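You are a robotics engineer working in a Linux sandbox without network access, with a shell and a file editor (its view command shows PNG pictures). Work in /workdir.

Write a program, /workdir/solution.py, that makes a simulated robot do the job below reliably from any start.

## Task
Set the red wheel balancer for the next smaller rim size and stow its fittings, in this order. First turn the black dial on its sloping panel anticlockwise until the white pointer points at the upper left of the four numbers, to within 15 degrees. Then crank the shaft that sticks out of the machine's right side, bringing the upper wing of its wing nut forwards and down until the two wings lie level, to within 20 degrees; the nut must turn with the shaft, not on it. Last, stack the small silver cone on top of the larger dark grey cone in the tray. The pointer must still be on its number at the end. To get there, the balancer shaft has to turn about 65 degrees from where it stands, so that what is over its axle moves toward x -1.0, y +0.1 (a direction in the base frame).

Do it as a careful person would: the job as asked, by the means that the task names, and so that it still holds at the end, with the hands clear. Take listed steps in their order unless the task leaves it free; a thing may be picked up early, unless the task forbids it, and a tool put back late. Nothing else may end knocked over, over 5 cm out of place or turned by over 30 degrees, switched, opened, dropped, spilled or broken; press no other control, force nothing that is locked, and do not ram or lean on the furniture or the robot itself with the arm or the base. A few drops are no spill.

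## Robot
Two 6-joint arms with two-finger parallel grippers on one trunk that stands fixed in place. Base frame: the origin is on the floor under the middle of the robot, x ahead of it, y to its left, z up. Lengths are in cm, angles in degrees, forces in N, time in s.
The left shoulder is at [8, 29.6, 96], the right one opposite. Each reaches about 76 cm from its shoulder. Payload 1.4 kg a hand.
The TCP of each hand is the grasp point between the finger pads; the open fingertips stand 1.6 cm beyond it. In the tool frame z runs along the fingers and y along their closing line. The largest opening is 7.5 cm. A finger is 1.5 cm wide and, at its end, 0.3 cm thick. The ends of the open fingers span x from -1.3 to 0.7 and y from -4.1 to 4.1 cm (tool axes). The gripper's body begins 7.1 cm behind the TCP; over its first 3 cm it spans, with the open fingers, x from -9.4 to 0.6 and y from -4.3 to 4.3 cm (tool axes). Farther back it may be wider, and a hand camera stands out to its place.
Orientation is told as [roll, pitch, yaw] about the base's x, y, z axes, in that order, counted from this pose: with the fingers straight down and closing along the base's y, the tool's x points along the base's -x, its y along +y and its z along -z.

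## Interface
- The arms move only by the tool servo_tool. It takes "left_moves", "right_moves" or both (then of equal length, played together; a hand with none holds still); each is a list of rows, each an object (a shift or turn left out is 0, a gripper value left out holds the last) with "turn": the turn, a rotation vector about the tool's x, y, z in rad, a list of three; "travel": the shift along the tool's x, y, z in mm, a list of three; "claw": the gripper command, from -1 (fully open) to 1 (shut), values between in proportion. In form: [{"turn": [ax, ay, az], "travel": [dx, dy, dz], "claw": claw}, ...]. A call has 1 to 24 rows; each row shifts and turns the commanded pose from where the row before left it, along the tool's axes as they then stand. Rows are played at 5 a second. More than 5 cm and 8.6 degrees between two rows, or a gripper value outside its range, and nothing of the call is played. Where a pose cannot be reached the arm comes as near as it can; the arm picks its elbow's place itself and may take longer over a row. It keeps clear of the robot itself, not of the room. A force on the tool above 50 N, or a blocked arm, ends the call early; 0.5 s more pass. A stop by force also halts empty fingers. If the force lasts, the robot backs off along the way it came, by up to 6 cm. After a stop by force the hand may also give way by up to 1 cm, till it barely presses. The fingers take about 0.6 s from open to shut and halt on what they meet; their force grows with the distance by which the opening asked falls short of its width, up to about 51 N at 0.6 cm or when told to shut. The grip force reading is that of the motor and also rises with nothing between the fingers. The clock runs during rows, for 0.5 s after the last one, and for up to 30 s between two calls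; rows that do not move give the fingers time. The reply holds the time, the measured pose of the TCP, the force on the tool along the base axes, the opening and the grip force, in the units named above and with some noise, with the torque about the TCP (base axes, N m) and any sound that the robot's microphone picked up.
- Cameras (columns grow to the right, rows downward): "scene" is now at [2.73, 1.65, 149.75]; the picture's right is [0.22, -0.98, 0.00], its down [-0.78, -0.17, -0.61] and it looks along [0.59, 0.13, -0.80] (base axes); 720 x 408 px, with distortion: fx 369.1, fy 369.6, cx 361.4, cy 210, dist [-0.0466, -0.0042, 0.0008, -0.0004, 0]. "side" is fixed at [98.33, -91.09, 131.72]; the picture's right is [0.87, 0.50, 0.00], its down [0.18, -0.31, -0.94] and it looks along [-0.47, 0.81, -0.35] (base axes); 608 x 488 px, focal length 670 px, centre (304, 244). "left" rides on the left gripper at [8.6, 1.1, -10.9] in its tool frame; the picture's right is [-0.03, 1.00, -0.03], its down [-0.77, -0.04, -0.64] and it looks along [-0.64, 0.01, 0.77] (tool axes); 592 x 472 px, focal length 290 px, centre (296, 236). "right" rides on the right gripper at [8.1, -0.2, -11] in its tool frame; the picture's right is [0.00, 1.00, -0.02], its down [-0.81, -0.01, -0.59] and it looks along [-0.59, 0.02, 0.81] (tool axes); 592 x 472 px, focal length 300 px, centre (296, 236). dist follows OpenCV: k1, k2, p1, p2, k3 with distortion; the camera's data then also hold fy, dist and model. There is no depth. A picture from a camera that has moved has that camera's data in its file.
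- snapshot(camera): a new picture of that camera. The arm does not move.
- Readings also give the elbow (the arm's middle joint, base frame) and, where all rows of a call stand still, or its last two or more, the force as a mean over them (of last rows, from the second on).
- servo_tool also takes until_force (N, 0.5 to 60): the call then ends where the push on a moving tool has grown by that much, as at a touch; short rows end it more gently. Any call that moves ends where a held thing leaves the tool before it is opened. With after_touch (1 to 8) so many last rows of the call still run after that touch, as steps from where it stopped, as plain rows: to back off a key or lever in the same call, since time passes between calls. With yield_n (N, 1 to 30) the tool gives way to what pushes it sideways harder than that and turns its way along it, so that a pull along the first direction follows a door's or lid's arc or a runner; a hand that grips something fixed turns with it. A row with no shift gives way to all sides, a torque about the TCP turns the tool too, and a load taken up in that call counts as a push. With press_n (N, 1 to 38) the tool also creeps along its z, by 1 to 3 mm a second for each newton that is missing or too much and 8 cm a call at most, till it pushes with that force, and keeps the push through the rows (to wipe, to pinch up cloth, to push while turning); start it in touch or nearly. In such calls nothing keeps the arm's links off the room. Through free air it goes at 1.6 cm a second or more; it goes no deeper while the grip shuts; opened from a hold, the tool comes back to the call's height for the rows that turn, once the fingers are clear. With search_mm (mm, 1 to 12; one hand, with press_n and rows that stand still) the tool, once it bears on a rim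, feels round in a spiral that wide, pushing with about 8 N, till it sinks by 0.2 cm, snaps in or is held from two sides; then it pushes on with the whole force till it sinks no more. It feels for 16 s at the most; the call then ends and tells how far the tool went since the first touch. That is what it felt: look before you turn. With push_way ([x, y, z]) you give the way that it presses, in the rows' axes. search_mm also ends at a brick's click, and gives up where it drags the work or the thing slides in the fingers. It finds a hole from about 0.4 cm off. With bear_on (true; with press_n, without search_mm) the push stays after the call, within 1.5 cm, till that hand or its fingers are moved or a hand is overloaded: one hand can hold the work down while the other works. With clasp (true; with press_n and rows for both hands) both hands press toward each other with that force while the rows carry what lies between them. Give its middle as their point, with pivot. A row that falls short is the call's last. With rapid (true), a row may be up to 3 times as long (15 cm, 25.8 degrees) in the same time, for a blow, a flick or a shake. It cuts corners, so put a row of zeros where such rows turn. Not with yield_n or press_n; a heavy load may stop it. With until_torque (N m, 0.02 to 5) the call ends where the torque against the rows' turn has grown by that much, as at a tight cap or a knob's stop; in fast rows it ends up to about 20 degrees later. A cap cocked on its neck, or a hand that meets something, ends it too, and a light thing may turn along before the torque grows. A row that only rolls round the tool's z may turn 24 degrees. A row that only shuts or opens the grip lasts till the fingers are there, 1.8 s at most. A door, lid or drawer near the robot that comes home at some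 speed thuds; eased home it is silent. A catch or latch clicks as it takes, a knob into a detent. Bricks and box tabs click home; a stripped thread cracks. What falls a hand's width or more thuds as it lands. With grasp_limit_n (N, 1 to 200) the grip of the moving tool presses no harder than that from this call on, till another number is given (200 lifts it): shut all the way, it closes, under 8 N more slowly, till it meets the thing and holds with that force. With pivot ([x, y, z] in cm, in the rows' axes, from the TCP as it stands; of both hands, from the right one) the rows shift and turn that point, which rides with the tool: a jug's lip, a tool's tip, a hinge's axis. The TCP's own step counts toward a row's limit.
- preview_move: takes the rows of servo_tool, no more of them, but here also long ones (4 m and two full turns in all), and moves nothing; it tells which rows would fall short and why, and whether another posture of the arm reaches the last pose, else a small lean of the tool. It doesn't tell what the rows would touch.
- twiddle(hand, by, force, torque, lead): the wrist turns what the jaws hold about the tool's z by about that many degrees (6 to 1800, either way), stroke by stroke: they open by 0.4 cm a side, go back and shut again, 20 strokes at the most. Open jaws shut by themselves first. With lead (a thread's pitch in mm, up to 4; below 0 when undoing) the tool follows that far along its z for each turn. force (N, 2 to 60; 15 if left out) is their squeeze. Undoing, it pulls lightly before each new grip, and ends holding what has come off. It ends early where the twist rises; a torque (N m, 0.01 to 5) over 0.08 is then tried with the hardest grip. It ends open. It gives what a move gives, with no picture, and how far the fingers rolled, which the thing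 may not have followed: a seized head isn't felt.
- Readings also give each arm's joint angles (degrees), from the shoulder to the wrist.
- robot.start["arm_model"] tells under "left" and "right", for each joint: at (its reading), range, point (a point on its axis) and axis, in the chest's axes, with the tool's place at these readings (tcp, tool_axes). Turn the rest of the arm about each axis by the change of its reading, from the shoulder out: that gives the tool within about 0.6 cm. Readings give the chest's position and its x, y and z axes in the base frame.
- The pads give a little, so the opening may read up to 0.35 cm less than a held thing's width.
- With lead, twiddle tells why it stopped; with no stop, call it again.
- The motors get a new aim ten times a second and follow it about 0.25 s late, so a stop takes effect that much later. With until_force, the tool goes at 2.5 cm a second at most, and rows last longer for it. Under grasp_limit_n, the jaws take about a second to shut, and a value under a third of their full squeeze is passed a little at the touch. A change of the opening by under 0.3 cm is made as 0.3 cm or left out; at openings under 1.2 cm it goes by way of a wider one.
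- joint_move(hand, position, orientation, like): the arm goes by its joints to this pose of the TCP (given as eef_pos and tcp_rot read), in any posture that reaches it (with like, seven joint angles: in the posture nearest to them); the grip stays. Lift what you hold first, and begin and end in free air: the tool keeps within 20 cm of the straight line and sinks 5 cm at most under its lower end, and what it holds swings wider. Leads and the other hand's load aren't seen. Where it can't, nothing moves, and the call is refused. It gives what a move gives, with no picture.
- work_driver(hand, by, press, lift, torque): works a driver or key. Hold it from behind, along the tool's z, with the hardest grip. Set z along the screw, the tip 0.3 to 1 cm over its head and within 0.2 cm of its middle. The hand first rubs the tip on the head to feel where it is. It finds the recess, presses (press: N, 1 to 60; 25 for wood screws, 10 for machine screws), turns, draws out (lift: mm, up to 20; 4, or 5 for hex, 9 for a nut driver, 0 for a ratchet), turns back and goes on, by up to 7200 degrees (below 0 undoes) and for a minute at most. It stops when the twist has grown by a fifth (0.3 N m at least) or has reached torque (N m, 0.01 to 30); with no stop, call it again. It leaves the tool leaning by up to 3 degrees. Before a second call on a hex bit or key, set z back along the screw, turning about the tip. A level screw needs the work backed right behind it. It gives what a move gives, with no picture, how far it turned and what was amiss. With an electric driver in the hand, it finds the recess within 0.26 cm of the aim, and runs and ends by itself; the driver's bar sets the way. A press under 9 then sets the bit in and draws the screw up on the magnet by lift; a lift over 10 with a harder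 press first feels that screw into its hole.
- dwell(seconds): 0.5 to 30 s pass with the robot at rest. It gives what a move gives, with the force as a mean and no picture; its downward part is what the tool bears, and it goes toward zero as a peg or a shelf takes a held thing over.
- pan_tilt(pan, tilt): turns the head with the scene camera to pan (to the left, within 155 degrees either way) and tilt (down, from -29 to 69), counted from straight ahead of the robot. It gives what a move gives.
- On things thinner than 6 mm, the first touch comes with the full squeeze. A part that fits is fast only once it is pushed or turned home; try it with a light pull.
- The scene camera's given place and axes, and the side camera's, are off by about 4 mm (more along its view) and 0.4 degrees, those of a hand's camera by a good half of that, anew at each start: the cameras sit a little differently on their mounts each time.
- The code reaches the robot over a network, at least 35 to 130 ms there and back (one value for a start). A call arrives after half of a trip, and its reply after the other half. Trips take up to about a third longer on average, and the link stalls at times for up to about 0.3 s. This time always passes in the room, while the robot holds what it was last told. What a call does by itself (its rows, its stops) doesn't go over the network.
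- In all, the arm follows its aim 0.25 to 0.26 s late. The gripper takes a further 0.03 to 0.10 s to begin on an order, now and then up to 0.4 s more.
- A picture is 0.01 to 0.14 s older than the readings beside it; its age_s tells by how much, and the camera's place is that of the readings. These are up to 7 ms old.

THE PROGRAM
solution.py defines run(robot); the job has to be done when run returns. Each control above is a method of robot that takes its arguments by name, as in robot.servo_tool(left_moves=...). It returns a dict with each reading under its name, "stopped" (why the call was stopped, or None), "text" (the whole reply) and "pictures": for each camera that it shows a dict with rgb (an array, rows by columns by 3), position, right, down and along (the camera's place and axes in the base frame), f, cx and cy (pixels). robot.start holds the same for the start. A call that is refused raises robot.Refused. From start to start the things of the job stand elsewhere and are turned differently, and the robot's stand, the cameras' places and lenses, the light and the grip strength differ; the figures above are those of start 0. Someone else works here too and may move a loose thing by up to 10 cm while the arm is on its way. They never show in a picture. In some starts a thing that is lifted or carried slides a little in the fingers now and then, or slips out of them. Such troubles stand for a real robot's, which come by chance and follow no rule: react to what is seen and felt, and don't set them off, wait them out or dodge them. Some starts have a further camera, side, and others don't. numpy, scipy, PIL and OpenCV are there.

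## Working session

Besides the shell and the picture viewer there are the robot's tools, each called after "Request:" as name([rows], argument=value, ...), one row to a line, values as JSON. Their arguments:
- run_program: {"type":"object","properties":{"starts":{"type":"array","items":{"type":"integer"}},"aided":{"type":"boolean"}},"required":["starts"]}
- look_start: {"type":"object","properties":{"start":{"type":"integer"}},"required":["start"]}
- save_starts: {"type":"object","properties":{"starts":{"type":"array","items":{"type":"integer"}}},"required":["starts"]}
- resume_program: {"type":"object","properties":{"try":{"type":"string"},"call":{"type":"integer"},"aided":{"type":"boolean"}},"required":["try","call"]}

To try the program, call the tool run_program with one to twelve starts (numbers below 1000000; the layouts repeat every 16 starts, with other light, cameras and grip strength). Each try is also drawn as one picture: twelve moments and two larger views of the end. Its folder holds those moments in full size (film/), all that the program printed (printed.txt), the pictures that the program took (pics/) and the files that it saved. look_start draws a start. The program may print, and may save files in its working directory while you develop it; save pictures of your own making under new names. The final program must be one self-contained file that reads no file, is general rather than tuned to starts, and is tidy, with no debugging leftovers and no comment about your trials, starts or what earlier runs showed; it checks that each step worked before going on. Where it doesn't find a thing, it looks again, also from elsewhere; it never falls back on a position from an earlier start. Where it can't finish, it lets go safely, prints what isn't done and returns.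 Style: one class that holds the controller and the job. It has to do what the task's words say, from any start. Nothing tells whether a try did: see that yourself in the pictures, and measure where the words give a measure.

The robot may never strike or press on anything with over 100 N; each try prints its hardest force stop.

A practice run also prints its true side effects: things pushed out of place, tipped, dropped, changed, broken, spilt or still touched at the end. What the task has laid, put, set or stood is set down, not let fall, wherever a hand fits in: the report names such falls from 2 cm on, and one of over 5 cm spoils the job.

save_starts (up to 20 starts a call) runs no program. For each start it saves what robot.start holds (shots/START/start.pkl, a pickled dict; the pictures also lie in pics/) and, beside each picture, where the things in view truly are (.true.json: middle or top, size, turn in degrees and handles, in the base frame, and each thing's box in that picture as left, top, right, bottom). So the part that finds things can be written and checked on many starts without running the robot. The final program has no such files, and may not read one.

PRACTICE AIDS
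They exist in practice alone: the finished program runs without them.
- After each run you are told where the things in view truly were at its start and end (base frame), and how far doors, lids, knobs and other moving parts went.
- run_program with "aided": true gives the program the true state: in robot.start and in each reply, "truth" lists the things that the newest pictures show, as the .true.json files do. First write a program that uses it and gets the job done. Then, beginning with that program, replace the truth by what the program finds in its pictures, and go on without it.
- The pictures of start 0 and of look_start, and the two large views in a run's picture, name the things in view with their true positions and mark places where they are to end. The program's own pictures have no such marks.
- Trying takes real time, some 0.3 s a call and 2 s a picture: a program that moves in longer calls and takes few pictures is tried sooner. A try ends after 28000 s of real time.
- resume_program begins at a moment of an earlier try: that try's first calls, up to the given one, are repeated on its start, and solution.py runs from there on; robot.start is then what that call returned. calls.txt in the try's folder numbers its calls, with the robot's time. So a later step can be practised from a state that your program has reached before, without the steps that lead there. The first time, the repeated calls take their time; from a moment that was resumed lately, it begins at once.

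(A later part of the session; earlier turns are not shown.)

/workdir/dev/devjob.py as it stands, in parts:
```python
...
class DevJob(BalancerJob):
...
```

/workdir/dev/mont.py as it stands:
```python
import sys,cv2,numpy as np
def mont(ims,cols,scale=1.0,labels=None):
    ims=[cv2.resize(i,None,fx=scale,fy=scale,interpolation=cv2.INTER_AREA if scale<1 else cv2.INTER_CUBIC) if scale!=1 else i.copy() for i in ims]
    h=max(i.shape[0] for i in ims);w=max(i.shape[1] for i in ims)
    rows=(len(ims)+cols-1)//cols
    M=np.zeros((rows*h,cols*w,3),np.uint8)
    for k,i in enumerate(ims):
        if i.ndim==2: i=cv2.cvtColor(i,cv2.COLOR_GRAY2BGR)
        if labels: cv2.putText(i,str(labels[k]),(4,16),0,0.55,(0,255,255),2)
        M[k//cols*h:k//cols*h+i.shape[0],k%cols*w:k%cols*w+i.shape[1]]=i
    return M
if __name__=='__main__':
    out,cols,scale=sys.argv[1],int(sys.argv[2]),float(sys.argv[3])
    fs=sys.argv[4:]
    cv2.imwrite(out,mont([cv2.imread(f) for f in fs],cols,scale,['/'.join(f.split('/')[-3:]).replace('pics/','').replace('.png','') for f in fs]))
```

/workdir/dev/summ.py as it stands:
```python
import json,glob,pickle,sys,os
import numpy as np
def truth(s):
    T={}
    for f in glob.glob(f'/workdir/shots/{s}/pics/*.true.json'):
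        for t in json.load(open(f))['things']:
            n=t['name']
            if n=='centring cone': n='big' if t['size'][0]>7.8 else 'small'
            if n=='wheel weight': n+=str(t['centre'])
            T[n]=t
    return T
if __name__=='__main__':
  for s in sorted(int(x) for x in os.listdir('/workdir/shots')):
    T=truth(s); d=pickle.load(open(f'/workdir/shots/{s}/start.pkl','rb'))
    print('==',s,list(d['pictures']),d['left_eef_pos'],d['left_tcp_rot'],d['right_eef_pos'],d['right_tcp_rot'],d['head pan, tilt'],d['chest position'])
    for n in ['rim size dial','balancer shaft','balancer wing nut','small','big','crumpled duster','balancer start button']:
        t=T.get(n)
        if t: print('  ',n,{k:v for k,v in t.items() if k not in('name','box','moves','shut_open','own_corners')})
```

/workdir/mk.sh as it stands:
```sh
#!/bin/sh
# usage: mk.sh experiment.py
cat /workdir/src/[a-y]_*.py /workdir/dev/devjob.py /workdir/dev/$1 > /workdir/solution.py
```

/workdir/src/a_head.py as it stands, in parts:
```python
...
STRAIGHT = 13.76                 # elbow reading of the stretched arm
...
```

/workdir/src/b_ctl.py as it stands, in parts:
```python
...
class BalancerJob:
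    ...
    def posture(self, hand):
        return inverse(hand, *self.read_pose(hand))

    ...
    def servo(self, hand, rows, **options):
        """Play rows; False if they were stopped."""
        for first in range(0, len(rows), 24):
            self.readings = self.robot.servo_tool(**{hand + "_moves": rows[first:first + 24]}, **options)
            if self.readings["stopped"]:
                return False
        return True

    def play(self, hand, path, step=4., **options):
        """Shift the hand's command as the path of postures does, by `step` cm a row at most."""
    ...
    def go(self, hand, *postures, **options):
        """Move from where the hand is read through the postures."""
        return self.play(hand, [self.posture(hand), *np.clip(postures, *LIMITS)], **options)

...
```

```bash
cd /workdir && cat runs/045_start63/log.txt | cut -c1-200
```

```text
base 50.7 50.7 [ 1.1 -0.7  1.3] []
  16.3   >> left hand out of reach, approached as far as the arm can: row 3 (row 3: the arm is stretched; short by 0.5 cm and 0.0 degrees)
 flip 17.4 17.4 [-2.9  2.7 -1.3] ['w 3 (row 3: the arm is stretched; short by 0.5 cm and 0.0 degrees)']
 flip 39.5 39.7 [-6.5  4.5 -3.8] []
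  22.9   >> left hand out of reach, approached as far as the arm can: row 4 (row 4: the arm is stretched; short by 0.4 cm and 0.0 degrees)
 flip 18.9 19.2 [-1.5  1.3  1.2] ['w 4 (row 4: the arm is stretched; short by 0.4 cm and 0.0 degrees)']
  25.7   >> left hand out of reach, approached as far as the arm can: row 4 (row 4: the arm is stretched; short by 0.4 cm and 0.0 degrees)
 flip 17.9 16.8 [-6.   4.5  0.2] ['w 4 (row 4: the arm is stretched; short by 0.4 cm and 0.0 degrees)']
unflip 0 55.0 55.0 [ 6.1 -6.2  2.2] []
base 50.3 50.3 [-6.6  4.2 -2.6] []
  31.5   >> left hand out of reach, approached as far as the arm can: row 3 (row 3: the arm is stretched; short by 0.3 cm and 0.0 degrees)
 flip 18.5 18.8 [-5.6  5.3 -0.5] ['w 3 (row 3: the arm is stretched; short by 0.3 cm and 0.0 degrees)']
  34.4   >> left hand out of reach, approached as far as the arm can: row 4 (row 4: the arm is stretched; short by 0.3 cm and 0.0 degrees)
 flip 19.4 20.1 [-3.9  3.2  0. ] ['w 4 (row 4: the arm is stretched; short by 0.3 cm and 0.0 degrees)']
  37.3   >> left hand out of reach, approached as far as the arm can: row 4 (row 4: the arm is stretched; short by 0.4 cm and 0.0 degrees)
 flip 20.2 19.8 [-3.7  2.6 -0.1] ['w 4 (row 4: the arm is stretched; short by 0.4 cm and 0.0 degrees)']
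 flip 39.1 39.1 [ 5.8 -5.2  2.6] []
unflip 0 54.5 54.4 [ 6.8 -5.5  1.8] []
base 50.4 50.3 [-2.8  2.  -0.6] []
  46.7   >> left hand out of reach, approached as far as the arm can: row 4 (row 4: the arm is stretched; short by 0.4 cm and 0.0 degrees)
 flip 17.8 18.1 [-4.2  2.6  0.7] ['w 4 (row 4: the arm is stretched; short by 0.4 cm and 0.0 degrees)']
  49.6   >> left hand out of reach, approached as far as the arm can: row 4 (row 4: the arm is stretched; short by 0.4 cm and 0.0 degrees)
 flip 20.7 20.3 [-2.9  2.2  0.6] ['w 4 (row 4: the arm is stretched; short by 0.4 cm and 0.0 degrees)']
 flip 37.6 37.7 [12.2 -9.8  3.2] []
  56.1   >> left hand out of reach, approached as far as the arm can: row 4 (row 4: the arm is stretched; short by 0.3 cm and 0.0 degrees)
 flip 18.8 20.0 [-2.4  2.3 -0.5] ['w 4 (row 4: the arm is stretched; short by 0.3 cm and 0.0 degrees)']
unflip 3 55.0 54.9 [ 1.6 -2.6 -1.7] []
base 51.2 51.0 [ 4.8 -4.2  0.9] []
  61.8   >> left hand out of reach, approached as far as the arm can: row 3 (row 3: the arm is stretched; short by 0.3 cm and 0.0 degrees)
 flip 18.9 19.9 [-3.5  2.4  0.4] ['w 3 (row 3: the arm is stretched; short by 0.3 cm and 0.0 degrees)']
 flip 40.0 39.9 [-6.7  4.5 -3.8] []
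  68.1   >> left hand out of reach, approached as far as the arm can: row 4 (row 4: the arm is stretched; short by 0.3 cm and 0.0 degrees)
 flip 17.2 18.8 [-2.8  2.2 -0.1] ['w 4 (row 4: the arm is stretched; short by 0.3 cm and 0.0 degrees)']
  71.0   >> left hand out of reach, approached as far as the arm can: row 4 (row 4: the arm is stretched; short by 0.4 cm and 0.0 degrees)
 flip 17.6 17.2 [-3.7  3.1 -0.7] ['w 4 (row 4: the arm is stretched; short by 0.4 cm and 0.0 degrees)']
unflip 3 55.3 55.4 [ 9.7 -8.9  2.5] []
base 50.5 50.5 [-5.6  4.7 -2.4] []
  77.0   >> left hand out of reach, approached as far as the arm can: row 4 (row 4: the arm is stretched; short by 0.4 cm and 0.0 degrees)
 flip 18.5 19.9 [-2.5  1.6 -0.4] ['w 4 (row 4: the arm is stretched; short by 0.4 cm and 0.0 degrees)']
  79.9   >> left hand out of reach, approached as far as the arm can: row 3 (row 3: the arm is stretched; short by 0.3 cm and 0.0 degrees)
 flip 18.5 18.9 [-3.7  3.2 -0.2] ['w 3 (row 3: the arm is stretched; short by 0.3 cm and 0.0 degrees)']
  82.8   >> left hand out of reach, approached as far as the arm can: row 4 (row 4: the arm is stretched; short by 0.3 cm and 0.0 degrees)
 flip 17.9 18.4 [-3.1  2.1  0.1] ['w 4 (row 4: the arm is stretched; short by 0.3 cm and 0.0 degrees)']
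  85.6   >> left hand out of reach, approached as far as the arm can: row 4 (row 4: the arm is stretched; short by 0.4 cm and 0.0 degrees)
 flip 19.0 20.2 [-3.3  2.2 -0.5] ['w 4 (row 4: the arm is stretched; short by 0.4 cm and 0.0 degrees)']
unflip 6 54.9 55.1 [ 3.9 -3.7  0.4] []
base 50.8 50.9 [-0.8  0.3 -1.7] []
  91.3   >> left hand out of reach, approached as far as the arm can: row 3 (row 3: the arm is stretched; short by 0.3 cm and 0.0 degrees)
 flip 19.1 19.6 [-3.8  3.   0.1] ['w 3 (row 3: the arm is stretched; short by 0.3 cm and 0.0 degrees)']
  94.1   >> left hand out of reach, approached as far as the arm can: row 4 (row 4: the arm is stretched; short by 0.3 cm and 0.0 degrees)
 flip 18.7 19.2 [-3.5  3.1 -0.7] ['w 4 (row 4: the arm is stretched; short by 0.3 cm and 0.0 degrees)']
 flip 40.9 40.9 [-8.5  6.8 -4.7] []
 flip 39.1 39.1 [ 7.6 -6.5  2. ] []
unflip 6 54.6 54.6 [ 9.8 -8.   2.6] []
base 51.0 51.2 [ 2.9 -2.4  1.6] []
 106.8   >> left hand out of reach, approached as far as the arm can: row 3 (row 3: the arm is stretched; short by 0.4 cm and 0.0 degrees)
 flip 18.5 18.2 [-5.7  4.1 -0.1] ['w 3 (row 3: the arm is stretched; short by 0.4 cm and 0.0 degrees)']
 109.6   >> left hand out of reach, approached as far as the arm can: row 4 (row 4: the arm is stretched; short by 0.4 cm and 0.0 degrees)
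 flip 17.6 18.9 [-3.9  2.  -0.1] ['w 4 (row 4: the arm is stretched; short by 0.4 cm and 0.0 degrees)']
 112.7   >> left hand out of reach, approached as far as the arm can: row 4 (row 4: the arm is stretched; short by 0.3 cm and 0.0 degrees)
 flip 16.5 17.1 [ 0.1 -1.5 -0.7] ['w 4 (row 4: the arm is stretched; short by 0.3 cm and 0.0 degrees)']
 115.5   >> left hand out of reach, approached as far as the arm can: row 4 (row 4: the arm is stretched; short by 0.4 cm and 0.0 degrees)
 flip 18.2 16.9 [-1.7  1.5 -1.2] ['w 4 (row 4: the arm is stretched; short by 0.4 cm and 0.0 degrees)']
unflip 6 55.1 55.2 [ 6.1 -5.5  0.7] []
base 52.2 52.1 [ 0.   0.4 -1.6] []
 121.3   >> left hand out of reach, approached as far as the arm can: row 3 (row 3: the arm is stretched; short by 0.5 cm and 0.0 degrees)
 flip 19.1 19.1 [-1.6  1.2 -0.9] ['w 3 (row 3: the arm is stretched; short by 0.5 cm and 0.0 degrees)']
 flip 38.4 38.4 [ 7.3 -5.8  2.3] []
 flip 39.8 39.8 [-0.6  0.3 -2.6] []
 flip 40.3 40.3 [12.3 -9.9  3.8] []
unflip -3 54.5 54.6 [-0.4 -2.2 -0.1] []
base 50.4 50.5 [-3.   2.6 -0.8] []
```

```bash
cd /workdir && cat > dev/x10.py <<'EOF'
def bent(q,e): return q+(e-q[2])*np.array([0,-.49,1,-.51,0,0])
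def run(robot):
    j=DevJob(robot); h='left'
    def el(): return j.readings[h+'_joint angles'][3]
    def show(t): r=j.readings; print(t,el(),j.posture(h).round(),[l[60:] for l in r['text'].split('\n') if 'reach' in l or 'stopped' in l],file=j.logf,flush=True)
    show('start'); base=bent(j.posture(h),50)
    for n,dp in enumerate((4,4,4,4,0,0,0,0,8,8,8,-4,-4,-4)):
        for k in range(6):
            if el()>14: break
            q=j.posture(h); s=bent(q,STRAIGHT)
            j.play(h,[bent(q,30),s,s+[0,0,0,dp,0,0]]); show(f'  stretch {dp}')
            j.go(h,bent(j.posture(h),24),bent(q,40)); show(f'unflip {dp}')
        base[3]=10; j.go(h,base)
        for k in range(6):
            q=j.posture(h); j.go(h,bent(base,30)); j.go(h,bent(base,22)); q=j.posture(h); s=bent(q,STRAIGHT)
            j.play(h,[bent(q,q[2]+3),s]); j.servo(h,[{}]*(1+k%3)); j.play(h,[s,bent(q,24)+[0,-.6,0,0,0,8]]); j.go(h,bent(j.posture(h),35)); show('     flip')
            if el()<12: break
EOF
./mk.sh x10.py
```

```text
(no output)
```

Request:
resume_program(try="runs/039_start37", call=59)

```text
start 37: the program ran to its end; ended at 675 s after 524 calls; force stops 0; side effects: none; picture: runs/046_start37/film.png
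truly, at the start (base frame, cm): rim size dial middle [79.6, 4.9, 93.4], turned to 160.0 degrees (shut 0.0, open 240.0); balancer shaft middle [51.9, -29.5, 70.7], turned to 25.0 degrees (shut 0.0, open 360.0); centring cone middle [45.6, 13.7, 87.5], turned -93.0 degrees; centring cone middle [48.9, 2.6, 87.8], turned -28.0 degrees; spanner middle [44.5, 36.3, 86.1], turned -99.0 degrees; weights bag middle [62.0, 32.7, 87.0]; wheel weight middle [35.9, 32.1, 86.2], turned -88.0 degrees; wheel weight middle [35.5, 17.4, 86.1], turned -70.0 degrees; wheel weight middle [35.9, 45.8, 86.1], turned 85.0 degrees; crumpled duster middle [59.9, 9.9, 88.7], its own corners [[49.0, 20.2, 85.9], [52.5, -2.8, 85.9], [70.6, 0.7, 87.3], [66.8, 22.5, 85.8]], 51% lying open; balancer wing nut middle [51.4, -40.0, 70.7], turned to 0.0 degrees (shut 0.0, open 180.0); wheel weight middle [34.8, 2.2, 86.1], turned 123.0 degrees
truly, at the end (base frame, cm): rim size dial middle [79.6, 4.9, 93.4], turned to 57.2 degrees (shut 0.0, open 240.0); balancer shaft middle [51.9, -29.5, 70.7], turned to 25.0 degrees (shut 0.0, open 360.0); centring cone middle [45.6, 13.7, 87.5], turned -93.0 degrees; centring cone middle [48.9, 2.6, 87.8], turned -28.0 degrees
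truly, parts that move: rim size dial turns from 0 (shut) to 240 (open) degrees: 160 at the start, 30 to 160 on the way, 57.2 at the end; balancer shaft turns from 0 (shut) to 360 (open) degrees: 25 at the start, 25 to 25 on the way, 25 at the end; balancer wing nut turns from 0 (shut) to 180 (open) degrees: 0 at the start, 0 to 0 on the way, 0 at the end; balancer start button slides from 0 (shut) to 6 (open) mm: -0 at the start, -0 to -0 on the way, -0 at the end; balancer calibrate button slides from 0 (shut) to 6 (open) mm: -0 at the start, -0 to -0 on the way, -0 at the end
```

```bash
cd /workdir && cat runs/046_start37/log.txt | grep -v '>>' | cut -c1-130 | head -90
```

```text
start 6.5 [ 36.  44.  21.  80.   5. -25.] ['anded pose is now the measured one']
  stretch 4 9.1 [ 36.  46.  18.  81.   5. -25.] ["w 2 (row 2: the arm can't take that pose from this posture; short by 0.4 cm and 
unflip 4 7.2 [ 36.  44.  21.  80.   5. -25.] []
  stretch 4 33.7 [ 36.  37.  34.  78.   5. -25.] []
unflip 4 39.2 [ 36.  35.  39.  70.   5. -25.] []
     flip 36.4 [ 36.  38.  36.  18.   4. -18.] []
     flip 35.8 [ 36.  37.  36.  18.   5. -17.] []
     flip 34.9 [ 36.  39.  35.  18.   4. -17.] []
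     flip 35.6 [ 36.  38.  36.  18.   5. -17.] []
     flip 35.2 [ 36.  37.  35.  18.   5. -17.] []
     flip 34.9 [ 36.  38.  35.  18.   4. -18.] []
     flip 35.2 [ 36.  38.  35.  18.   5. -18.] []
     flip 36.7 [ 36.  37.  37.  17.   4. -17.] []
     flip 35.3 [ 36.  38.  35.  18.   4. -18.] []
     flip 34.8 [ 36.  38.  35.  18.   4. -18.] []
     flip 35.4 [ 36.  37.  35.  18.   4. -17.] []
     flip 37.2 [ 36.  37.  37.  17.   5. -17.] []
     flip 35.7 [ 36.  38.  36.  18.   4. -18.] []
     flip 32.6 [ 36.  38.  33.  19.   4. -18.] []
     flip 34.5 [ 36.  37.  35.  18.   5. -18.] []
     flip 35.1 [ 36.  38.  35.  18.   4. -18.] []
     flip 36.2 [ 36.  37.  36.  18.   5. -18.] []
     flip 35.0 [ 36.  38.  35.  18.   4. -18.] []
     flip 35.6 [ 36.  38.  36.  18.   4. -18.] []
     flip 34.5 [ 36.  38.  35.  18.   5. -18.] []
     flip 33.9 [ 36.  38.  34.  19.   5. -18.] []
     flip 34.6 [ 36.  38.  35.  18.   5. -17.] []
     flip 34.5 [ 36.  38.  35.  19.   5. -18.] []
     flip 35.5 [ 36.  37.  36.  18.   5. -17.] []
     flip 35.6 [ 36.  38.  35.  18.   4. -18.] []
     flip 34.8 [ 36.  38.  35.  18.   5. -18.] []
     flip 35.2 [ 36.  38.  35.  18.   5. -18.] []
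     flip 36.3 [ 36.  38.  36.  18.   5. -17.] []
     flip 35.4 [ 36.  37.  36.  18.   5. -18.] []
     flip 35.2 [ 36.  38.  35.  18.   5. -17.] []
     flip 35.9 [ 36.  38.  36.  18.   5. -18.] []
     flip 34.0 [ 36.  38.  34.  19.   4. -17.] []
     flip 36.3 [ 36.  37.  36.  17.   5. -17.] []
     flip 35.9 [ 36.  38.  36.  18.   5. -18.] []
     flip 34.7 [ 36.  38.  35.  19.   5. -18.] []
     flip 36.3 [ 36.  37.  36.  18.   5. -18.] []
     flip 36.4 [ 36.  38.  37.  18.   4. -18.] []
     flip 34.1 [ 36.  38.  34.  18.   4. -18.] []
     flip 36.1 [ 36.  38.  36.  18.   5. -18.] []
     flip 34.9 [ 36.  38.  35.  18.   5. -18.] []
     flip 36.0 [ 36.  38.  36.  18.   4. -17.] []
     flip 35.5 [ 36.  38.  36.  18.   4. -18.] []
     flip 34.4 [ 36.  38.  34.  19.   4. -18.] []
     flip 34.9 [ 36.  38.  35.  18.   5. -18.] []
     flip 35.7 [ 36.  37.  36.  18.   4. -18.] []
     flip 34.1 [ 36.  39.  34.  19.   5. -18.] []
     flip 36.6 [ 36.  38.  36.  18.   5. -17.] []
     flip 34.9 [ 36.  38.  35.  18.   4. -18.] []
     flip 35.5 [ 36.  38.  36.  18.   4. -18.] []
     flip 34.4 [ 36.  38.  35.  18.   4. -17.] []
     flip 35.3 [ 36.  38.  35.  18.   4. -17.] []
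     flip 35.3 [ 36.  38.  35.  19.   5. -18.] []
     flip 35.0 [ 36.  38.  35.  19.   4. -18.] []
     flip 34.9 [ 36.  38.  35.  18.   5. -18.] []
     flip 34.7 [ 36.  38.  35.  18.   4. -18.] []
     flip 35.3 [ 36.  38.  35.  18.   5. -17.] []
     flip 34.5 [ 36.  38.  35.  18.   5. -18.] []
     flip 36.0 [ 36.  37.  36.  17.   5. -18.] []
     flip 34.6 [ 36.  38.  35.  19.   5. -18.] []
     flip 35.8 [ 36.  37.  36.  18.   5. -17.] []
     flip 36.3 [ 36.  38.  36.  18.   4. -18.] []
     flip 34.1 [ 36.  38.  34.  19.   4. -17.] []
     flip 35.5 [ 36.  38.  35.  17.   4. -17.] []
     flip 34.7 [ 36.  37.  35.  19.   4. -18.] []
     flip 33.6 [ 36.  38.  34.  19.   4. -18.] []
     flip 35.8 [ 36.  38.  36.  18.   5. -18.] []
     flip 35.3 [ 36.  38.  35.  18.   5. -18.] []
     flip 36.4 [ 36.  37.  36.  18.   5. -18.] []
     flip 33.5 [ 36.  39.  34.  19.   5. -18.] []
     flip 35.0 [ 36.  37.  35.  18.   4. -18.] []
     flip 35.2 [ 36.  38.  35.  18.   4. -18.] []
     flip 34.9 [ 36.  38.  35.  18.   4. -18.] []
     flip 35.6 [ 36.  38.  36.  18.   4. -18.] []
     flip 34.6 [ 36.  37.  35.  18.   5. -18.] []
     flip 34.7 [ 36.  38.  35.  17.   5. -17.] []
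     flip 36.0 [ 36.  37.  36.  17.   5. -18.] []
     flip 35.2 [ 36.  38.  35.  18.   5. -17.] []
     flip 35.3 [ 36.  37.  35.  18.   5. -18.] []
     flip 34.9 [ 36.  38.  35.  19.   5. -18.] []
     flip 35.5 [ 36.  37.  36.  18.   4. -18.] []
     flip 35.2 [ 36.  38.  35.  18.   5. -17.] []
     flip 35.6 [ 36.  37.  36.  18.   5. -17.] []
     flip 36.2 [ 36.  38.  36.  18.   5. -18.] []
     flip 34.3 [ 36.  38.  34.  18.   5. -17.] []
```

```bash
cd /workdir && cat > dev/x10.py <<'EOF'
def bent(q,e): return q+(e-q[2])*np.array([0,-.49,1,-.51,0,0])
def run(robot):
    j=DevJob(robot); h='left'
    def el(): return j.readings[h+'_joint angles'][3]
    def show(t): r=j.readings; print(t,r[h+'_joint angles'][1:5],j.posture(h)[1:4].round(),[l[50:] for l in r['text'].split('\n') if not l.startswith(('left_','right_','chest','head','time','left joints','stops so'))],file=j.logf,flush=True)
    show('start')
    q=j.posture(h); j.play(h,[q,q+[0,-15,0,0,0,0]]); show('raised')
    q=j.posture(h)
    for e in (25,28,30,32,34):
        j.play(h,[bent(q,e),bent(q,e+2.5)]); show(f'retract {e}')
        j.servo(h,[{},{}]); show('   still')
    for k in range(5):
        if el()>14: break
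        q=j.posture(h)
        j.play(h,[bent(q,24),bent(q,STRAIGHT)]); show(f'stretch')
    for k in range(4):
        if el()>14: break
        q=j.posture(h)
        j.play(h,[q,q+[0,-2,0,6,0,0]]); show(f'nose down')
    j.go(h,bent(j.posture(h),40)); show('end')
EOF
./mk.sh x10.py
```

```text
(no output)
```

Request:
resume_program(try="runs/039_start54", call=31)

```text
start 54: the program ran to its end; ended at 72 s after 22 calls; force stops 0; side effects: none; picture: runs/047_start54/film.png
truly, at the start (base frame, cm): rim size dial middle [81.3, 14.8, 95.6], turned to 160.0 degrees (shut 0.0, open 240.0); balancer shaft middle [51.7, -18.6, 72.6], turned to 25.0 degrees (shut 0.0, open 360.0); centring cone middle [47.5, 25.5, 89.5], turned -96.0 degrees; centring cone middle [48.3, 13.6, 89.7], turned -93.0 degrees; wheel weight middle [37.5, 29.5, 88.2], turned -73.0 degrees; wheel weight middle [40.0, 43.0, 88.2], turned -90.0 degrees; balancer wing nut middle [50.6, -29.1, 72.6], turned to 0.0 degrees (shut 0.0, open 180.0); spanner middle [47.6, 48.6, 88.2], turned 82.0 degrees; wheel weight middle [35.3, 15.2, 88.2], turned -70.0 degrees; wheel weight middle [39.7, 60.1, 88.2], turned -96.0 degrees; weights bag middle [65.0, 44.1, 89.1]; crumpled duster middle [61.7, 21.0, 91.1], its own corners [[51.2, 31.7, 87.9], [53.1, 9.7, 87.9], [71.6, 11.8, 89.2], [69.0, 32.8, 87.9]], 48% lying open
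truly, at the end (base frame, cm): rim size dial middle [81.3, 14.8, 95.6], turned to 136.5 degrees (shut 0.0, open 240.0); balancer shaft middle [51.7, -18.6, 72.6], turned to 25.0 degrees (shut 0.0, open 360.0); centring cone middle [47.5, 25.5, 89.5], turned -96.0 degrees; centring cone middle [48.3, 13.6, 89.7], turned -93.0 degrees; balancer calibrate button middle [84.2, 3.5, 98.5], slid to -0.0 (shut 0.0, open 0.6); balancer start button middle [79.0, 4.0, 93.8], slid to -0.0 (shut 0.0, open 0.6); crumpled duster middle [61.7, 21.0, 91.1], its own corners [[51.2, 31.7, 87.9], [53.1, 9.7, 87.9], [71.6, 11.8, 89.2], [69.0, 32.8, 87.9]], 48% lying open; weights bag middle [65.0, 44.1, 89.1]
truly, parts that move: rim size dial turns from 0 (shut) to 240 (open) degrees: 160 at the start, 136.5 to 160 on the way, 136.5 at the end; balancer shaft turns from 0 (shut) to 360 (open) degrees: 25 at the start, 25 to 25 on the way, 25 at the end; balancer wing nut turns from 0 (shut) to 180 (open) degrees: 0 at the start, 0 to 0 on the way, 0 at the end; balancer start button slides from 0 (shut) to 6 (open) mm: -0 at the start, -0 to -0 on the way, -0 at the end; balancer calibrate button slides from 0 (shut) to 6 (open) mm: -0 at the start, -0 to -0 on the way, -0 at the end
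```

```bash
cd /workdir && cat runs/047_start54/log.txt | grep -v '>>' | cut -c1-230 | head -90
```

```text
start [83.2, 0.0, 5.3, 26.4] [75. 23. 17.] ['rm can: row 2 (row 2: joint 3 at its end (1 is at the shoulder); short by 2.9 cm and 5.0 degrees)']
raised [64.4, 0.0, 9.6, 25.2] [60. 20. 20.] []
retract 25 [65.7, 0.0, 6.0, 27.4] [58. 22. 19.] []
   still [65.7, 0.0, 6.0, 27.4] [58. 22. 19.] []
retract 28 [66.8, 0.0, 5.0, 28.8] [58. 23. 19.] []
   still [66.8, 0.0, 5.0, 28.8] [58. 23. 19.] []
retract 30 [66.8, 0.0, 5.0, 28.8] [58. 23. 19.] []
   still [66.8, 0.0, 5.0, 28.8] [58. 23. 19.] []
retract 32 [66.8, 0.0, 5.0, 28.8] [58. 23. 19.] ['rm can: row 1 (row 1: joint 3 at its end (1 is at the shoulder); short by 0.3 cm and 0.0 degrees)']
   still [66.8, 0.0, 5.0, 28.8] [58. 23. 19.] []
retract 34 [66.6, 0.0, 5.5, 28.8] [58. 23. 20.] []
   still [66.6, 0.0, 5.5, 28.8] [58. 23. 20.] []
stretch [66.5, 0.0, 5.6, 28.7] [58. 23. 20.] []
stretch [64.8, 0.0, 7.7, 27.0] [59. 20. 21.] []
stretch [63.5, 0.0, 10.8, 25.4] [61. 16. 23.] []
stretch [63.5, 0.0, 10.8, 25.4] [60. 18. 22.] ['rm can: row 1 (row 1: the arm is stretched; short by 0.4 cm and 0.0 degrees)']
stretch [63.9, 0.0, 11.1, 25.3] [61. 16. 23.] []
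nose down [61.3, 0.0, 12.0, 29.5] [59. 16. 27.] []
nose down [58.8, 0.0, 12.3, 36.1] [58. 14. 35.] []
nose down [55.9, 0.0, 14.2, 40.9] [55. 16. 40.] []
end [44.0, 0.0, 38.9, 28.4] [44. 39. 28.] []
```

```bash
cd /workdir && ls -t dev | head -40; grep -l plan_dial dev/*.py; grep -h " plan [lr]" runs/02[4-9]*/log.txt runs/039*/log.txt /dev/null -H | cut -c6-140
```

```text
x10.py
x9.py
t_rel.py
x8.py
x7.py
t43.py
x6.py
t42.py
t41.py
t40.py
t39.py
devjob.py
t38.py
t37.py
t33.py
t36.py
t35.py
t34.py
src_bak1
t32.py
t14.py
t31.py
t30.py
t29.py
t28.py
t27.py
t26.py
ed.py
t25.py
off.py
x5.py
x4.py
x3.py
t22.py
t24.py
t23.py
summ.py
t21.py
t20.py
t19.py
dev/t14.py
dev/t25.py
dev/t26.py
dev/t33.py
dev/t38.py
026_start48/log.txt:  28.3 plan left [ 2.1  2.  23.   2.1  6.9] [-17.7  53.4  71.8   5.1  15.   93. ]
026_start49/log.txt:  26.5 plan left [ 2.5  1.9 23.   1.9  8.8] [-12.3  59.8  58.7  12.4  12.7  96. ]
026_start53/log.txt:  29.1 plan left [  2.2  -0.4  12.   -1.1 -32.7] [-19.1  79.3  22.7   4.8  14.1 -75.8]
026_start55/log.txt:  29.3 plan left [ 1.  -2.7 12.  -2.7 41.3] [-25.2  79.6  28.8 -12.9 -13.3  96.8]
026_start57/log.txt:  30.3 plan left [ 1.8  0.3 12.   5.5 24.3] [-22.8  81.   34.2  -2.3 -15.4 109.4]
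026_start58/log.txt:  27.9 plan left [ 1.9  2.  23.   4.4  9. ] [-8.7 63.9 59.2  6.3 16.4 91.6]
026_start59/log.txt:  26.9 plan left [  1.9  -1.2  12.   -2.5 -35.3] [ -1.8  78.9  21.7   4.6   8.1 -77.9]
026_start60/log.txt:  27.2 plan left [  3.3   1.5  12.   -2.4 -23.7] [-11.9  67.9  34.4   8.9  12.  -85.4]
027_start21/log.txt:  30.4 plan left [  2.4  -0.1  11.   -0.4 -31.3] [-19.4  79.2  22.1   6.8  15.  -78.6]
027_start21/log.txt:  89.7 plan left [  2.4  -0.3  11.   -5.  -33.3] [-19.7  79.7  21.9   4.2  16.3 -71.8]
027_start23/log.txt:  29.4 plan left [ 1.  -2.9 11.  -4.3 42.9] [-25.2  80.6  28.2 -14.8 -13.   93.3]
027_start39/log.txt:  30.9 plan right [  1.2  -2.   11.  -17.4 -46. ] [ 28.4  78.5  24.6  -1.2 -22.4 -87.4]
027_start43/log.txt:  28.6 plan left [  2.4  -0.6  11.   -6.7 -34.4] [ -2.1  78.3  21.8   4.7   9.  -71.4]
027_start57/log.txt:  30.8 plan left [ 1.8  0.4 11.   5.8 24.5] [-22.9  81.3  33.9  -2.4 -15.3 108.7]
027_start58/log.txt:  28.5 plan left [ 1.9  1.9 23.   2.5  7.6] [-8.  63.4 59.2  7.4 13.7 91.6]
027_start59/log.txt:  28.8 plan left [  2.3  -0.7  11.   -6.1 -34.6] [ -2.   78.1  22.    5.2   9.6 -74. ]
027_start71/log.txt:  29.1 plan left [ 1.3 -2.2 11.  -1.2 39.7] [-25.5  79.6  29.1 -11.2 -12.6  97.7]
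039_start37/log.txt:  29.4 plan left [  2.5   0.3  11.   -1.  -30.2] [-19.2  79.4  21.9   7.4  14.7 -78.7]
039_start37/log.txt:  67.6 plan left [  2.5  -0.2  11.   -5.4 -32.9] [-19.6  79.4  22.3   3.9  15.8 -71.8]
039_start37/log.txt:  85.6 plan left [  2.5  -0.1  11.   -4.6 -32.4] [-19.6  79.2  22.4   4.7  15.4 -72.6]
039_start50/log.txt:  25.6 plan left [  3.2   1.2  11.   -3.7 -26.2] [  4.8  69.4  28.1  14.4  -1.2 -77.4]
039_start51/log.txt:  27.1 plan right [ 1.2  0.2 11.1  9.1 22. ] [ 20.4  61.3  42.6  21.1 -31.9 107.3]
039_start52/log.txt:  27.7 plan right [ 1.2  0.4 11.   9.2 21.6] [ 16.1  60.4  44.   22.2 -30.9 107.6]
039_start54/log.txt:  26.3 plan left [  2.9   0.7  11.   -2.5 -27.6] [ -9.9  75.7  22.7  12.    7.6 -78.6]
039_start56/log.txt:  27.8 plan right [ 1.1 -1.4 11.   8.  29.5] [ 20.9  62.   44.9  10.8 -41.1 104.7]
039_start61/log.txt:  27.6 plan left [  2.3   0.4  19.2  -3.7 -20.5] [ -2.5  69.1  45.1  -1.7   7.1 -70.9]
039_start62/log.txt:  27.1 plan right [  2.7   2.   17.6  -6.6 -14. ] [  4.8  54.6  46.6  36.  -38.1 -38.5]
039_start63/log.txt:  28.4 plan left [ 2.4  1.2 22.7  2.4 12.7] [-23.5  66.8  51.5   8.3  19.  101.2]
```

```bash
cd /workdir && cat dev/t38.py; cat dev/off.py; grep -E " in F|rolled" runs/02[4-9]*/log.txt runs/039*/log.txt | awk -F: '{print substr($1,6,11), $2}' | grep -E "start(53|55|59|21|23|39|43|71|50) " | cut -c1-125
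```

```text
from off import *
def perball(j,hand,q,width,S):
    tcp,axes=j.true_pose(hand,q); b=hand_balls(width); c=tcp+b[:,:3]@axes.T
    g=j.scale*gap(S,j.to_machine(c))-b[:,3]; k=g.argmin(); return f"{g[k]:.1f}@{b[k,:3]}->{j.to_machine(c[k])}"
for st,dx in ((7,0),(7,.7),(7,1.4),(11,1.4),(9,1.4),(5,1.4),(6,.7),(2,0)):
  for h in HANDS if st==7 else HANDS[:1]:
   for seed in (0,1):
    j=job(st); j.rng=np.random.default_rng(seed); j.origin=j.origin+[dx,0,0]; p=j.plan_dial(h)
    print(st,dx,h,round(p.merit,1),np.array(j.note[:5]),j.note[5].round(),*[perball(j,h,j.knob_posture(p,r),5,[DUSTER]) for r in (-p.stroke,p.stroke)],'short',max(norm(j.true_pose(h,j.knob_posture(p,r))[0]-j.knob_pose(p,r)[0]) for r in (-p.stroke,p.stroke)).round(2))
import sys,glob,json,time,pickle; sys.path.insert(0,'/workdir/dev')
from summ import truth
from lib import machine_from_truth
from mont import mont
exec(''.join(open(f).read() for f in sorted(glob.glob('/workdir/src/[a-y]_*.py'))))
np.set_printoptions(precision=1,suppress=True,linewidth=200)
def lv(png):
    d=json.load(open(png[:-4]+'.json')); d['rgb']=cv2.imread(png)[...,::-1].copy(); return make_view(d)
def job(st):
    j=BalancerJob.__new__(BalancerJob); j.rng=np.random.default_rng(0); j.origin,j.heading,j.scale=machine_from_truth(truth(st%16)); j.faults={h:FAULT_MEAN for h in HANDS}; j.loads=[WING_SWEEP,TRAY_LOAD]; return j
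def toimg(v): return ((((v.image/16)**2-6).clip(0,255)/255)**.7*255).astype(np.uint8)[...,::-1].copy()
def lk(f):
    d=pickle.load(open(f,'rb')); v=SimpleNamespace(**d['view']); v.image=16*np.sqrt(v.image.astype(np.float32)+6)
    v.robot=[solid(c) for c in getattr(v,'handc',[])]; return v,d
def dots(im,px,col=(0,255,0)):
    for p in px.reshape(-1,2):
        if np.abs(p).max()<5000: cv2.circle(im,(int(round(p[0]*4)),int(round(p[1]*4))),3,col,-1,cv2.LINE_AA,2)
    return im
import re
def cone_truth(f,d):
    j=job(int(re.search(r'start(\d+)',f)[1])); T=d['T']
    return {n:(j.to_machine(np.array([*T[n]['centre'][:2],T[n]['centre'][2]-T[n]['size'][2]/2])),T[n]['size'][0]/j.scale/2/c.profile[0][1],T[n]['tilt']) for n,c in (('small',SMALL),('big',LARGE))}
026_start53   44.3   in F [-2.5  0.8  1.8] w 4.69 q [-19.  80.  22.   6.  13. -75.] lag [-0.1 -0.   0.2]
026_start53   50.6   rolled F [-2.   0.6  0.8] w 3.81 q [-19.  77.  32.  -2.  13. -98.] lag [ 0.2 -0.   0. ]
026_start53   64.8   in F [-4.8  1.2  1.1] w 4.9 q [-19.  80.  21.   6.  14. -75.] lag [-0.  -0.2  0.1]
026_start53   71.3   rolled F [ 3.9 -2.4 -0.2] w 4.15 q [-19.  78.  31.  -4.  14. -98.] lag [ 0.4 -0.1 -0.1]
026_start53   85.6   in F [-7.3  2.3  0.6] w 4.96 q [-19.  78.  24.   4.  14. -75.] lag [-0.1 -0.1  0.2]
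026_start53   92.7   rolled F [-10.9   2.2   1.8] w 3.57 q [-19.  76.  33.  -2.  13. -98.] lag [ 0.1  0.  -0.1]
026_start55   44.2   in F [-7.4 -1.1  0.8] w 5.02 q [-25.  79.  29. -13. -14.  96.] lag [-0.   0.1  0. ]
026_start55   52.0   rolled F [-9.9 -1.4  2.8] w 2.81 q [-25.  82.  20.  -3. -13.  73.] lag [-0.1  0.1 -0.3]
026_start55   67.3   in F [-11.3  -1.9   2. ] w 4.9 q [-25.  81.  26. -11. -14.  96.] lag [ 0. -0.  0.]
026_start55   74.4   rolled F [-8.1 -1.7  3.3] w 3.08 q [-25.  84.  15.  -3. -13.  73.] lag [-0.1  0.1 -0.1]
026_start55   89.1   in F [-14.   -3.1   3. ] w 4.86 q [-25.  82.  24.  -8. -13.  96.] lag [-0.1  0.1  0.1]
026_start55   96.1   rolled F [-0.4 -0.3  1.4] w 3.19 q [-26.  83.  19.  -6. -12.  73.] lag [-0.1  0.2  0.1]
026_start59   41.7   in F [-13.1   3.    4.7] w 5.02 q [ -2.  76.  23.   9.  10. -82.] lag [-0.4  0.3  0.4]
026_start59   47.5   rolled F [11.  -0.8  2. ] w 4.2 q [  -2.   75.   31.    0.   10. -104.] lag [ 0.  -0.   0.3]
026_start59   61.2   in F [-8.8  2.6  4.4] w 5.0 q [ -2.  77.  21.   9.  10. -82.] lag [-0.2  0.5  0.6]
026_start59   67.5   rolled F [14.3 -1.2  0.6] w 4.22 q [  -2.   75.   32.   -1.   10. -106.] lag [0.1 0.  0.3]
026_start59   81.1   in F [-9.3  2.1  3.2] w 5.02 q [ -2.  77.  21.   9.  10. -82.] lag [-0.1  0.4  0.7]
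026_start59   87.0   rolled F [ 1.3 -0.1  0.9] w 4.16 q [  -2.   75.   31.   -1.    9. -105.] lag [0.1 0.1 0.3]
026_start59  100.7   in F [-10.8   1.9   2.6] w 4.94 q [ -2.  75.  29.   3.  10. -91.] lag [-0.2  0.2  0.4]
026_start59  104.0   rolled F [ 5.8 -0.7  1.2] w 4.14 q [ -2.  75.  30.   0.  10. -97.] lag [ 0.1 -0.1  0.3]
027_start21   45.9   in F [-4.1  1.3  1.8] w 4.99 q [-19.  80.  18.  12.  14. -78.] lag [-0.7 -0.1 -0.2]
027_start21   55.5   rolled F [ 1.   0.  -0.6] w 3.36 q [-19.  77.  30.   2.  14. -99.] lag [-0.2 -0.1  0. ]
027_start21   69.8   in F [-4.6  1.8  0.9] w 4.86 q [-19.  81.  17.  10.  14. -78.] lag [-0.1  0.1  0.1]
027_start21   74.7   rolled F [ 1.9 -0.9  1.5] w 4.14 q [-19.  79.  24.   5.  14. -99.] lag [0.2 0.1 0.1]
027_start21   88.3   in F [-5.7  0.6  7.4] w 4.96 q [-19.  81.  15.  10.  14. -77.] lag [0.1 0.  2.5]
027_start21  103.0   in F [-6.5  0.9  2.3] w 4.96 q [-20.  80.  21.   5.  16. -72.] lag [-0.1 -0.1  0. ]
027_start21  108.8   rolled F [-0.7  0.2 -0.8] w 4.1 q [-20.  78.  32.  -5.  16. -93.] lag [ 0.4 -0.  -0.2]
027_start23   43.7   in F [-10.4  -2.2   2. ] w 4.99 q [-26.  80.  30. -15. -12.  93.] lag [-0.   0.1 -0.2]
027_start23   49.5   rolled F [-16.3  -3.5   3.1] w 2.9 q [-26.  80.  24.  -9. -11.  73.] lag [-0.2  0.3 -0.3]
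027_start23   64.1   in F [-16.3  -4.2   3.2] w 4.9 q [-25.  81.  28. -13. -13.  93.] lag [-0.1  0.  -0. ]
027_start23   69.6   rolled F [-16.9  -4.1   2.9] w 3.31 q [-26.  83.  20.  -7. -12.  73.] lag [-0.1 -0.  -0.2]
027_start23   84.3   in F [-2.5  1.   1.7] w 4.81 q [-25.  80.  29. -14. -13.  93.] lag [-0.1  0.1  0. ]
027_start23   90.1   rolled F [-15.8  -4.4   2.7] w 2.99 q [-26.  81.  24.  -9. -11.  73.] lag [-0.3  0.2 -0.1]
027_start23  104.0   in F [-18.5  -3.9   6.9] w 4.9 q [-25.  83.  20.  -5. -13.  93.] lag [-0.1  0.1  0. ]
027_start23  109.1   rolled F [-6.  -2.6  0.5] w 3.65 q [-26.  84.  19. -10. -11.  74.] lag [-0.   0.2  0. ]
027_start23  124.0   in F [-20.1  -4.8   6.6] w 4.84 q [-25.  82.  24.  -8. -13.  93.] lag [-0.2  0.   0.1]
027_start23  129.6   rolled F [-4.5 -1.1  2.7] w 3.45 q [-26.  85.  15.  -5. -12.  73.] lag [-0.1  0.2  0.1]
027_start23  144.5   in F [2.7 0.8 1.7] w 4.84 q [-25.  80.  26.  -8. -13.  89.] lag [-0.4  0.2  0. ]
027_start23  149.4   rolled F [0.7 0.1 1.4] w 2.78 q [-25.  82.  19.  -3. -12.  76.] lag [-0.4  0.1  0.3]
027_start23  163.4   in F [-14.2  -4.    4.3] w 4.87 q [-26.  82.  23. -11. -12.  85.] lag [-0.1  0.1  0.4]
027_start23  166.4   rolled F [-0.5 -0.2  0.5] w 3.57 q [-26.  83.  22. -12. -12.  80.] lag [-0.1  0.1  0.1]
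027_start39   45.7   in F [-1.3  0.3 -1.2] w 4.99 q [ 28.  82.  17.   4. -22. -87.] lag [-0.1  0.1 -0.5]
027_start39   52.0   rolled F [ 0.1  7.  -0.9] w 3.16 q [  29.   75.   35.   -8.  -23. -109.] lag [-0.2  0.  -0.6]
027_start39   67.1   in F [-5.1 -2.3  2.1] w 4.88 q [ 28.  83.  16.   3. -22. -87.] lag [0.1 0.  0.1]
027_start39   73.3   rolled F [ 0.4 13.  -0.2] w 3.28 q [  29.   77.   32.   -8.  -25. -109.] lag [-0.2 -0.2 -0.2]
027_start39   89.5   in F [-4.5 -4.8  5. ] w 4.84 q [ 29.  83.  16.   5. -23. -87.] lag [-0.4  0.   0.1]
027_start39   95.7   rolled F [-0.7  4.7 -0.2] w 3.28 q [  29.   77.   33.   -8.  -24. -109.] lag [-0.3 -0.1 -0.4]
027_start39  109.8   in F [-4.5 -4.2  0.2] w 4.84 q [ 28.  83.  17.   2. -23. -87.] lag [-0.1  0.1 -0.2]
027_start39  116.3   rolled F [-1.4  3.9  3.1] w 3.31 q [  29.   80.   26.   -2.  -25. -104.] lag [-0.3  0.  -0.3]
027_start39  131.1   in F [-0.4 -1.   1.9] w 4.91 q [ 29.  78.  27.  -4. -23. -95.] lag [-0.1 -0.1  0.4]
027_start39  135.3   rolled F [1.  5.5 3.2] w 3.47 q [ 29.  80.  25.  -4. -24. -97.] lag [-0.1  0.1 -0.4]
027_start43   43.3   in F [-16.3   2.    5. ] w 5.03 q [ -1.  75.  24.  10.   7. -70.] lag [-0.7  0.  -0.4]
027_start43   48.5   rolled F [11.6 -0.9 -0.3] w 3.86 q [ -1.  73.  34.  -4.   7. -91.] lag [ 0.1 -0.4 -0.1]
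027_start43   62.5   in F [-11.5   1.1   2.4] w 4.95 q [ -1.  75.  25.   5.   8. -71.] lag [-0.1  0.1  0.2]
027_start43   68.3   rolled F [14.6 -3.3 -2.2] w 4.1 q [ -1.  74.  34.  -4.   7. -92.] lag [ 0.3 -0.3 -0.1]
027_start43   82.1   in F [-10.6   0.6   2.9] w 4.91 q [ -1.  76.  24.   5.   8. -71.] lag [ 0.  -0.   0.3]
027_start43   86.8   rolled F [-4.3  0.7 -0.4] w 4.13 q [ -1.  74.  32.  -3.   7. -92.] lag [ 0.3 -0.2 -0.1]
027_start43  100.6   in F [-12.5   2.5   0.5] w 4.95 q [ -1.  75.  28.   1.   8. -79.] lag [ 0.1 -0.1  0.3]
027_start43  103.4   rolled F [ 1.2 -0.   3.1] w 4.1 q [ -1.  74.  31.  -1.   8. -84.] lag [ 0.1 -0.1  0. ]
027_start59   43.7   in F [ 1.3 -1.3  2. ] w 5.0 q [ -1.  74.  26.   4.   8. -73.] lag [-0.1 -0.   0.6]
027_start59   48.9   rolled F [-1.1  1.   0.7] w 3.38 q [ -1.  72.  36.  -4.   8. -94.] lag [-0.1 -0.5 -0.3]
027_start59   62.9   in F [-0.2 -0.5  4.2] w 4.98 q [ -1.  75.  26.   6.   8. -73.] lag [-0.4 -0.2 -0.2]
027_start59   68.1   rolled F [ 0.8 -0.9  0.5] w 3.57 q [ -1.  73.  35.  -3.   8. -94.] lag [-0.  -0.6 -0.3]
027_start59   82.3   in F [-4.2  0.9  3.1] w 4.96 q [ -1.  75.  27.   4.   8. -73.] lag [-0.1 -0.2 -0. ]
027_start59   88.3   rolled F [-6.8  1.   0.5] w 3.53 q [ -1.  73.  35.  -4.   8. -94.] lag [ 0.  -0.4 -0.3]
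027_start59  102.6   in F [-6.9  1.4  2.5] w 4.94 q [ -1.  75.  26.   5.   8. -73.] lag [-0.2 -0.1 -0.1]
027_start59  107.3   rolled F [ 7.8 -1.3 -0.6] w 4.05 q [ -1.  74.  33.  -3.   9. -94.] lag [ 0.3 -0.3 -0.2]
027_start71   43.5   in F [-4.6 -1.2  2.1] w 5.0 q [-26.  84.  17.  -2. -12.  98.] lag [-0.1  0.1 -0.1]
027_start71   49.5   rolled F [-6.3 -1.5  1.2] w 2.94 q [-26.  82.  19.  -3. -12.  77.] lag [-0.   0.1 -0.1]
027_start71   64.6   in F [-11.4  -1.9   6.3] w 4.94 q [-25.  84.  16.   2. -13.  98.] lag [-0.3 -0.1 -0.3]
027_start71   70.7   rolled F [-2.2 -1.2  1.5] w 3.11 q [-26.  83.  18.  -4. -12.  77.] lag [0.1 0.2 0.1]
027_start71   85.3   in F [-5.2 -0.6  4.4] w 4.91 q [-25.  85.  14.   2. -12.  97.] lag [-0.3  0.1  0. ]
027_start71   91.1   rolled F [-0.2  0.4  1.6] w 3.17 q [-26.  83.  19.  -5. -12.  78.] lag [0.1 0.3 0.3]
027_start71  105.6   in F [-5.5 -0.8  4.8] w 4.89 q [-25.  84.  16.   0. -12.  98.] lag [-0.3  0.1  0. ]
027_start71  111.2   rolled F [-1.8 -0.6  2. ] w 3.11 q [-26.  85.  15.  -2. -12.  77.] lag [0.1 0.2 0.3]
039_start50   40.9   in F [1.6 0.9 4.3] w 5.3 q [  5.  72.  22.  17.  -0. -76.] lag [0.1 0.  0.4]
039_start50   46.4   rolled F [-5.3  1.7  2.8] w 4.26 q [  5.  67.  36.   8.  -0. -97.] lag [ 0.3  0.1 -0.1]
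039_start50   60.0   in F [2.1 0.9 2.2] w 5.36 q [  5.  71.  23.  18.  -1. -77.] lag [-0.1 -0.1 -0.1]
039_start50   65.3   rolled F [ 6.8 -0.1  1.7] w 4.26 q [  5.  67.  36.   9.  -0. -98.] lag [ 0.2 -0.1 -0. ]
039_start50   79.0   in F [-4.  -1.1  0.6] w 5.36 q [  5.  71.  22.  19.  -1. -77.] lag [-0.2  0.   0.4]
039_start50   84.3   rolled F [-4.2 -0.5 -0.2] w 4.16 q [  5.  66.  38.   9.   0. -98.] lag [-0.   0.1  0.1]
039_start50   97.8   in F [-2.8 -0.7  1.1] w 5.36 q [  5.  69.  28.  14.  -1. -81.] lag [-0.1  0.   0. ]
039_start50  102.2   rolled F [-3.8  0.   0.9] w 4.22 q [  5.  67.  36.   9.  -1. -94.] lag [ 0.2  0.1 -0.1]
```

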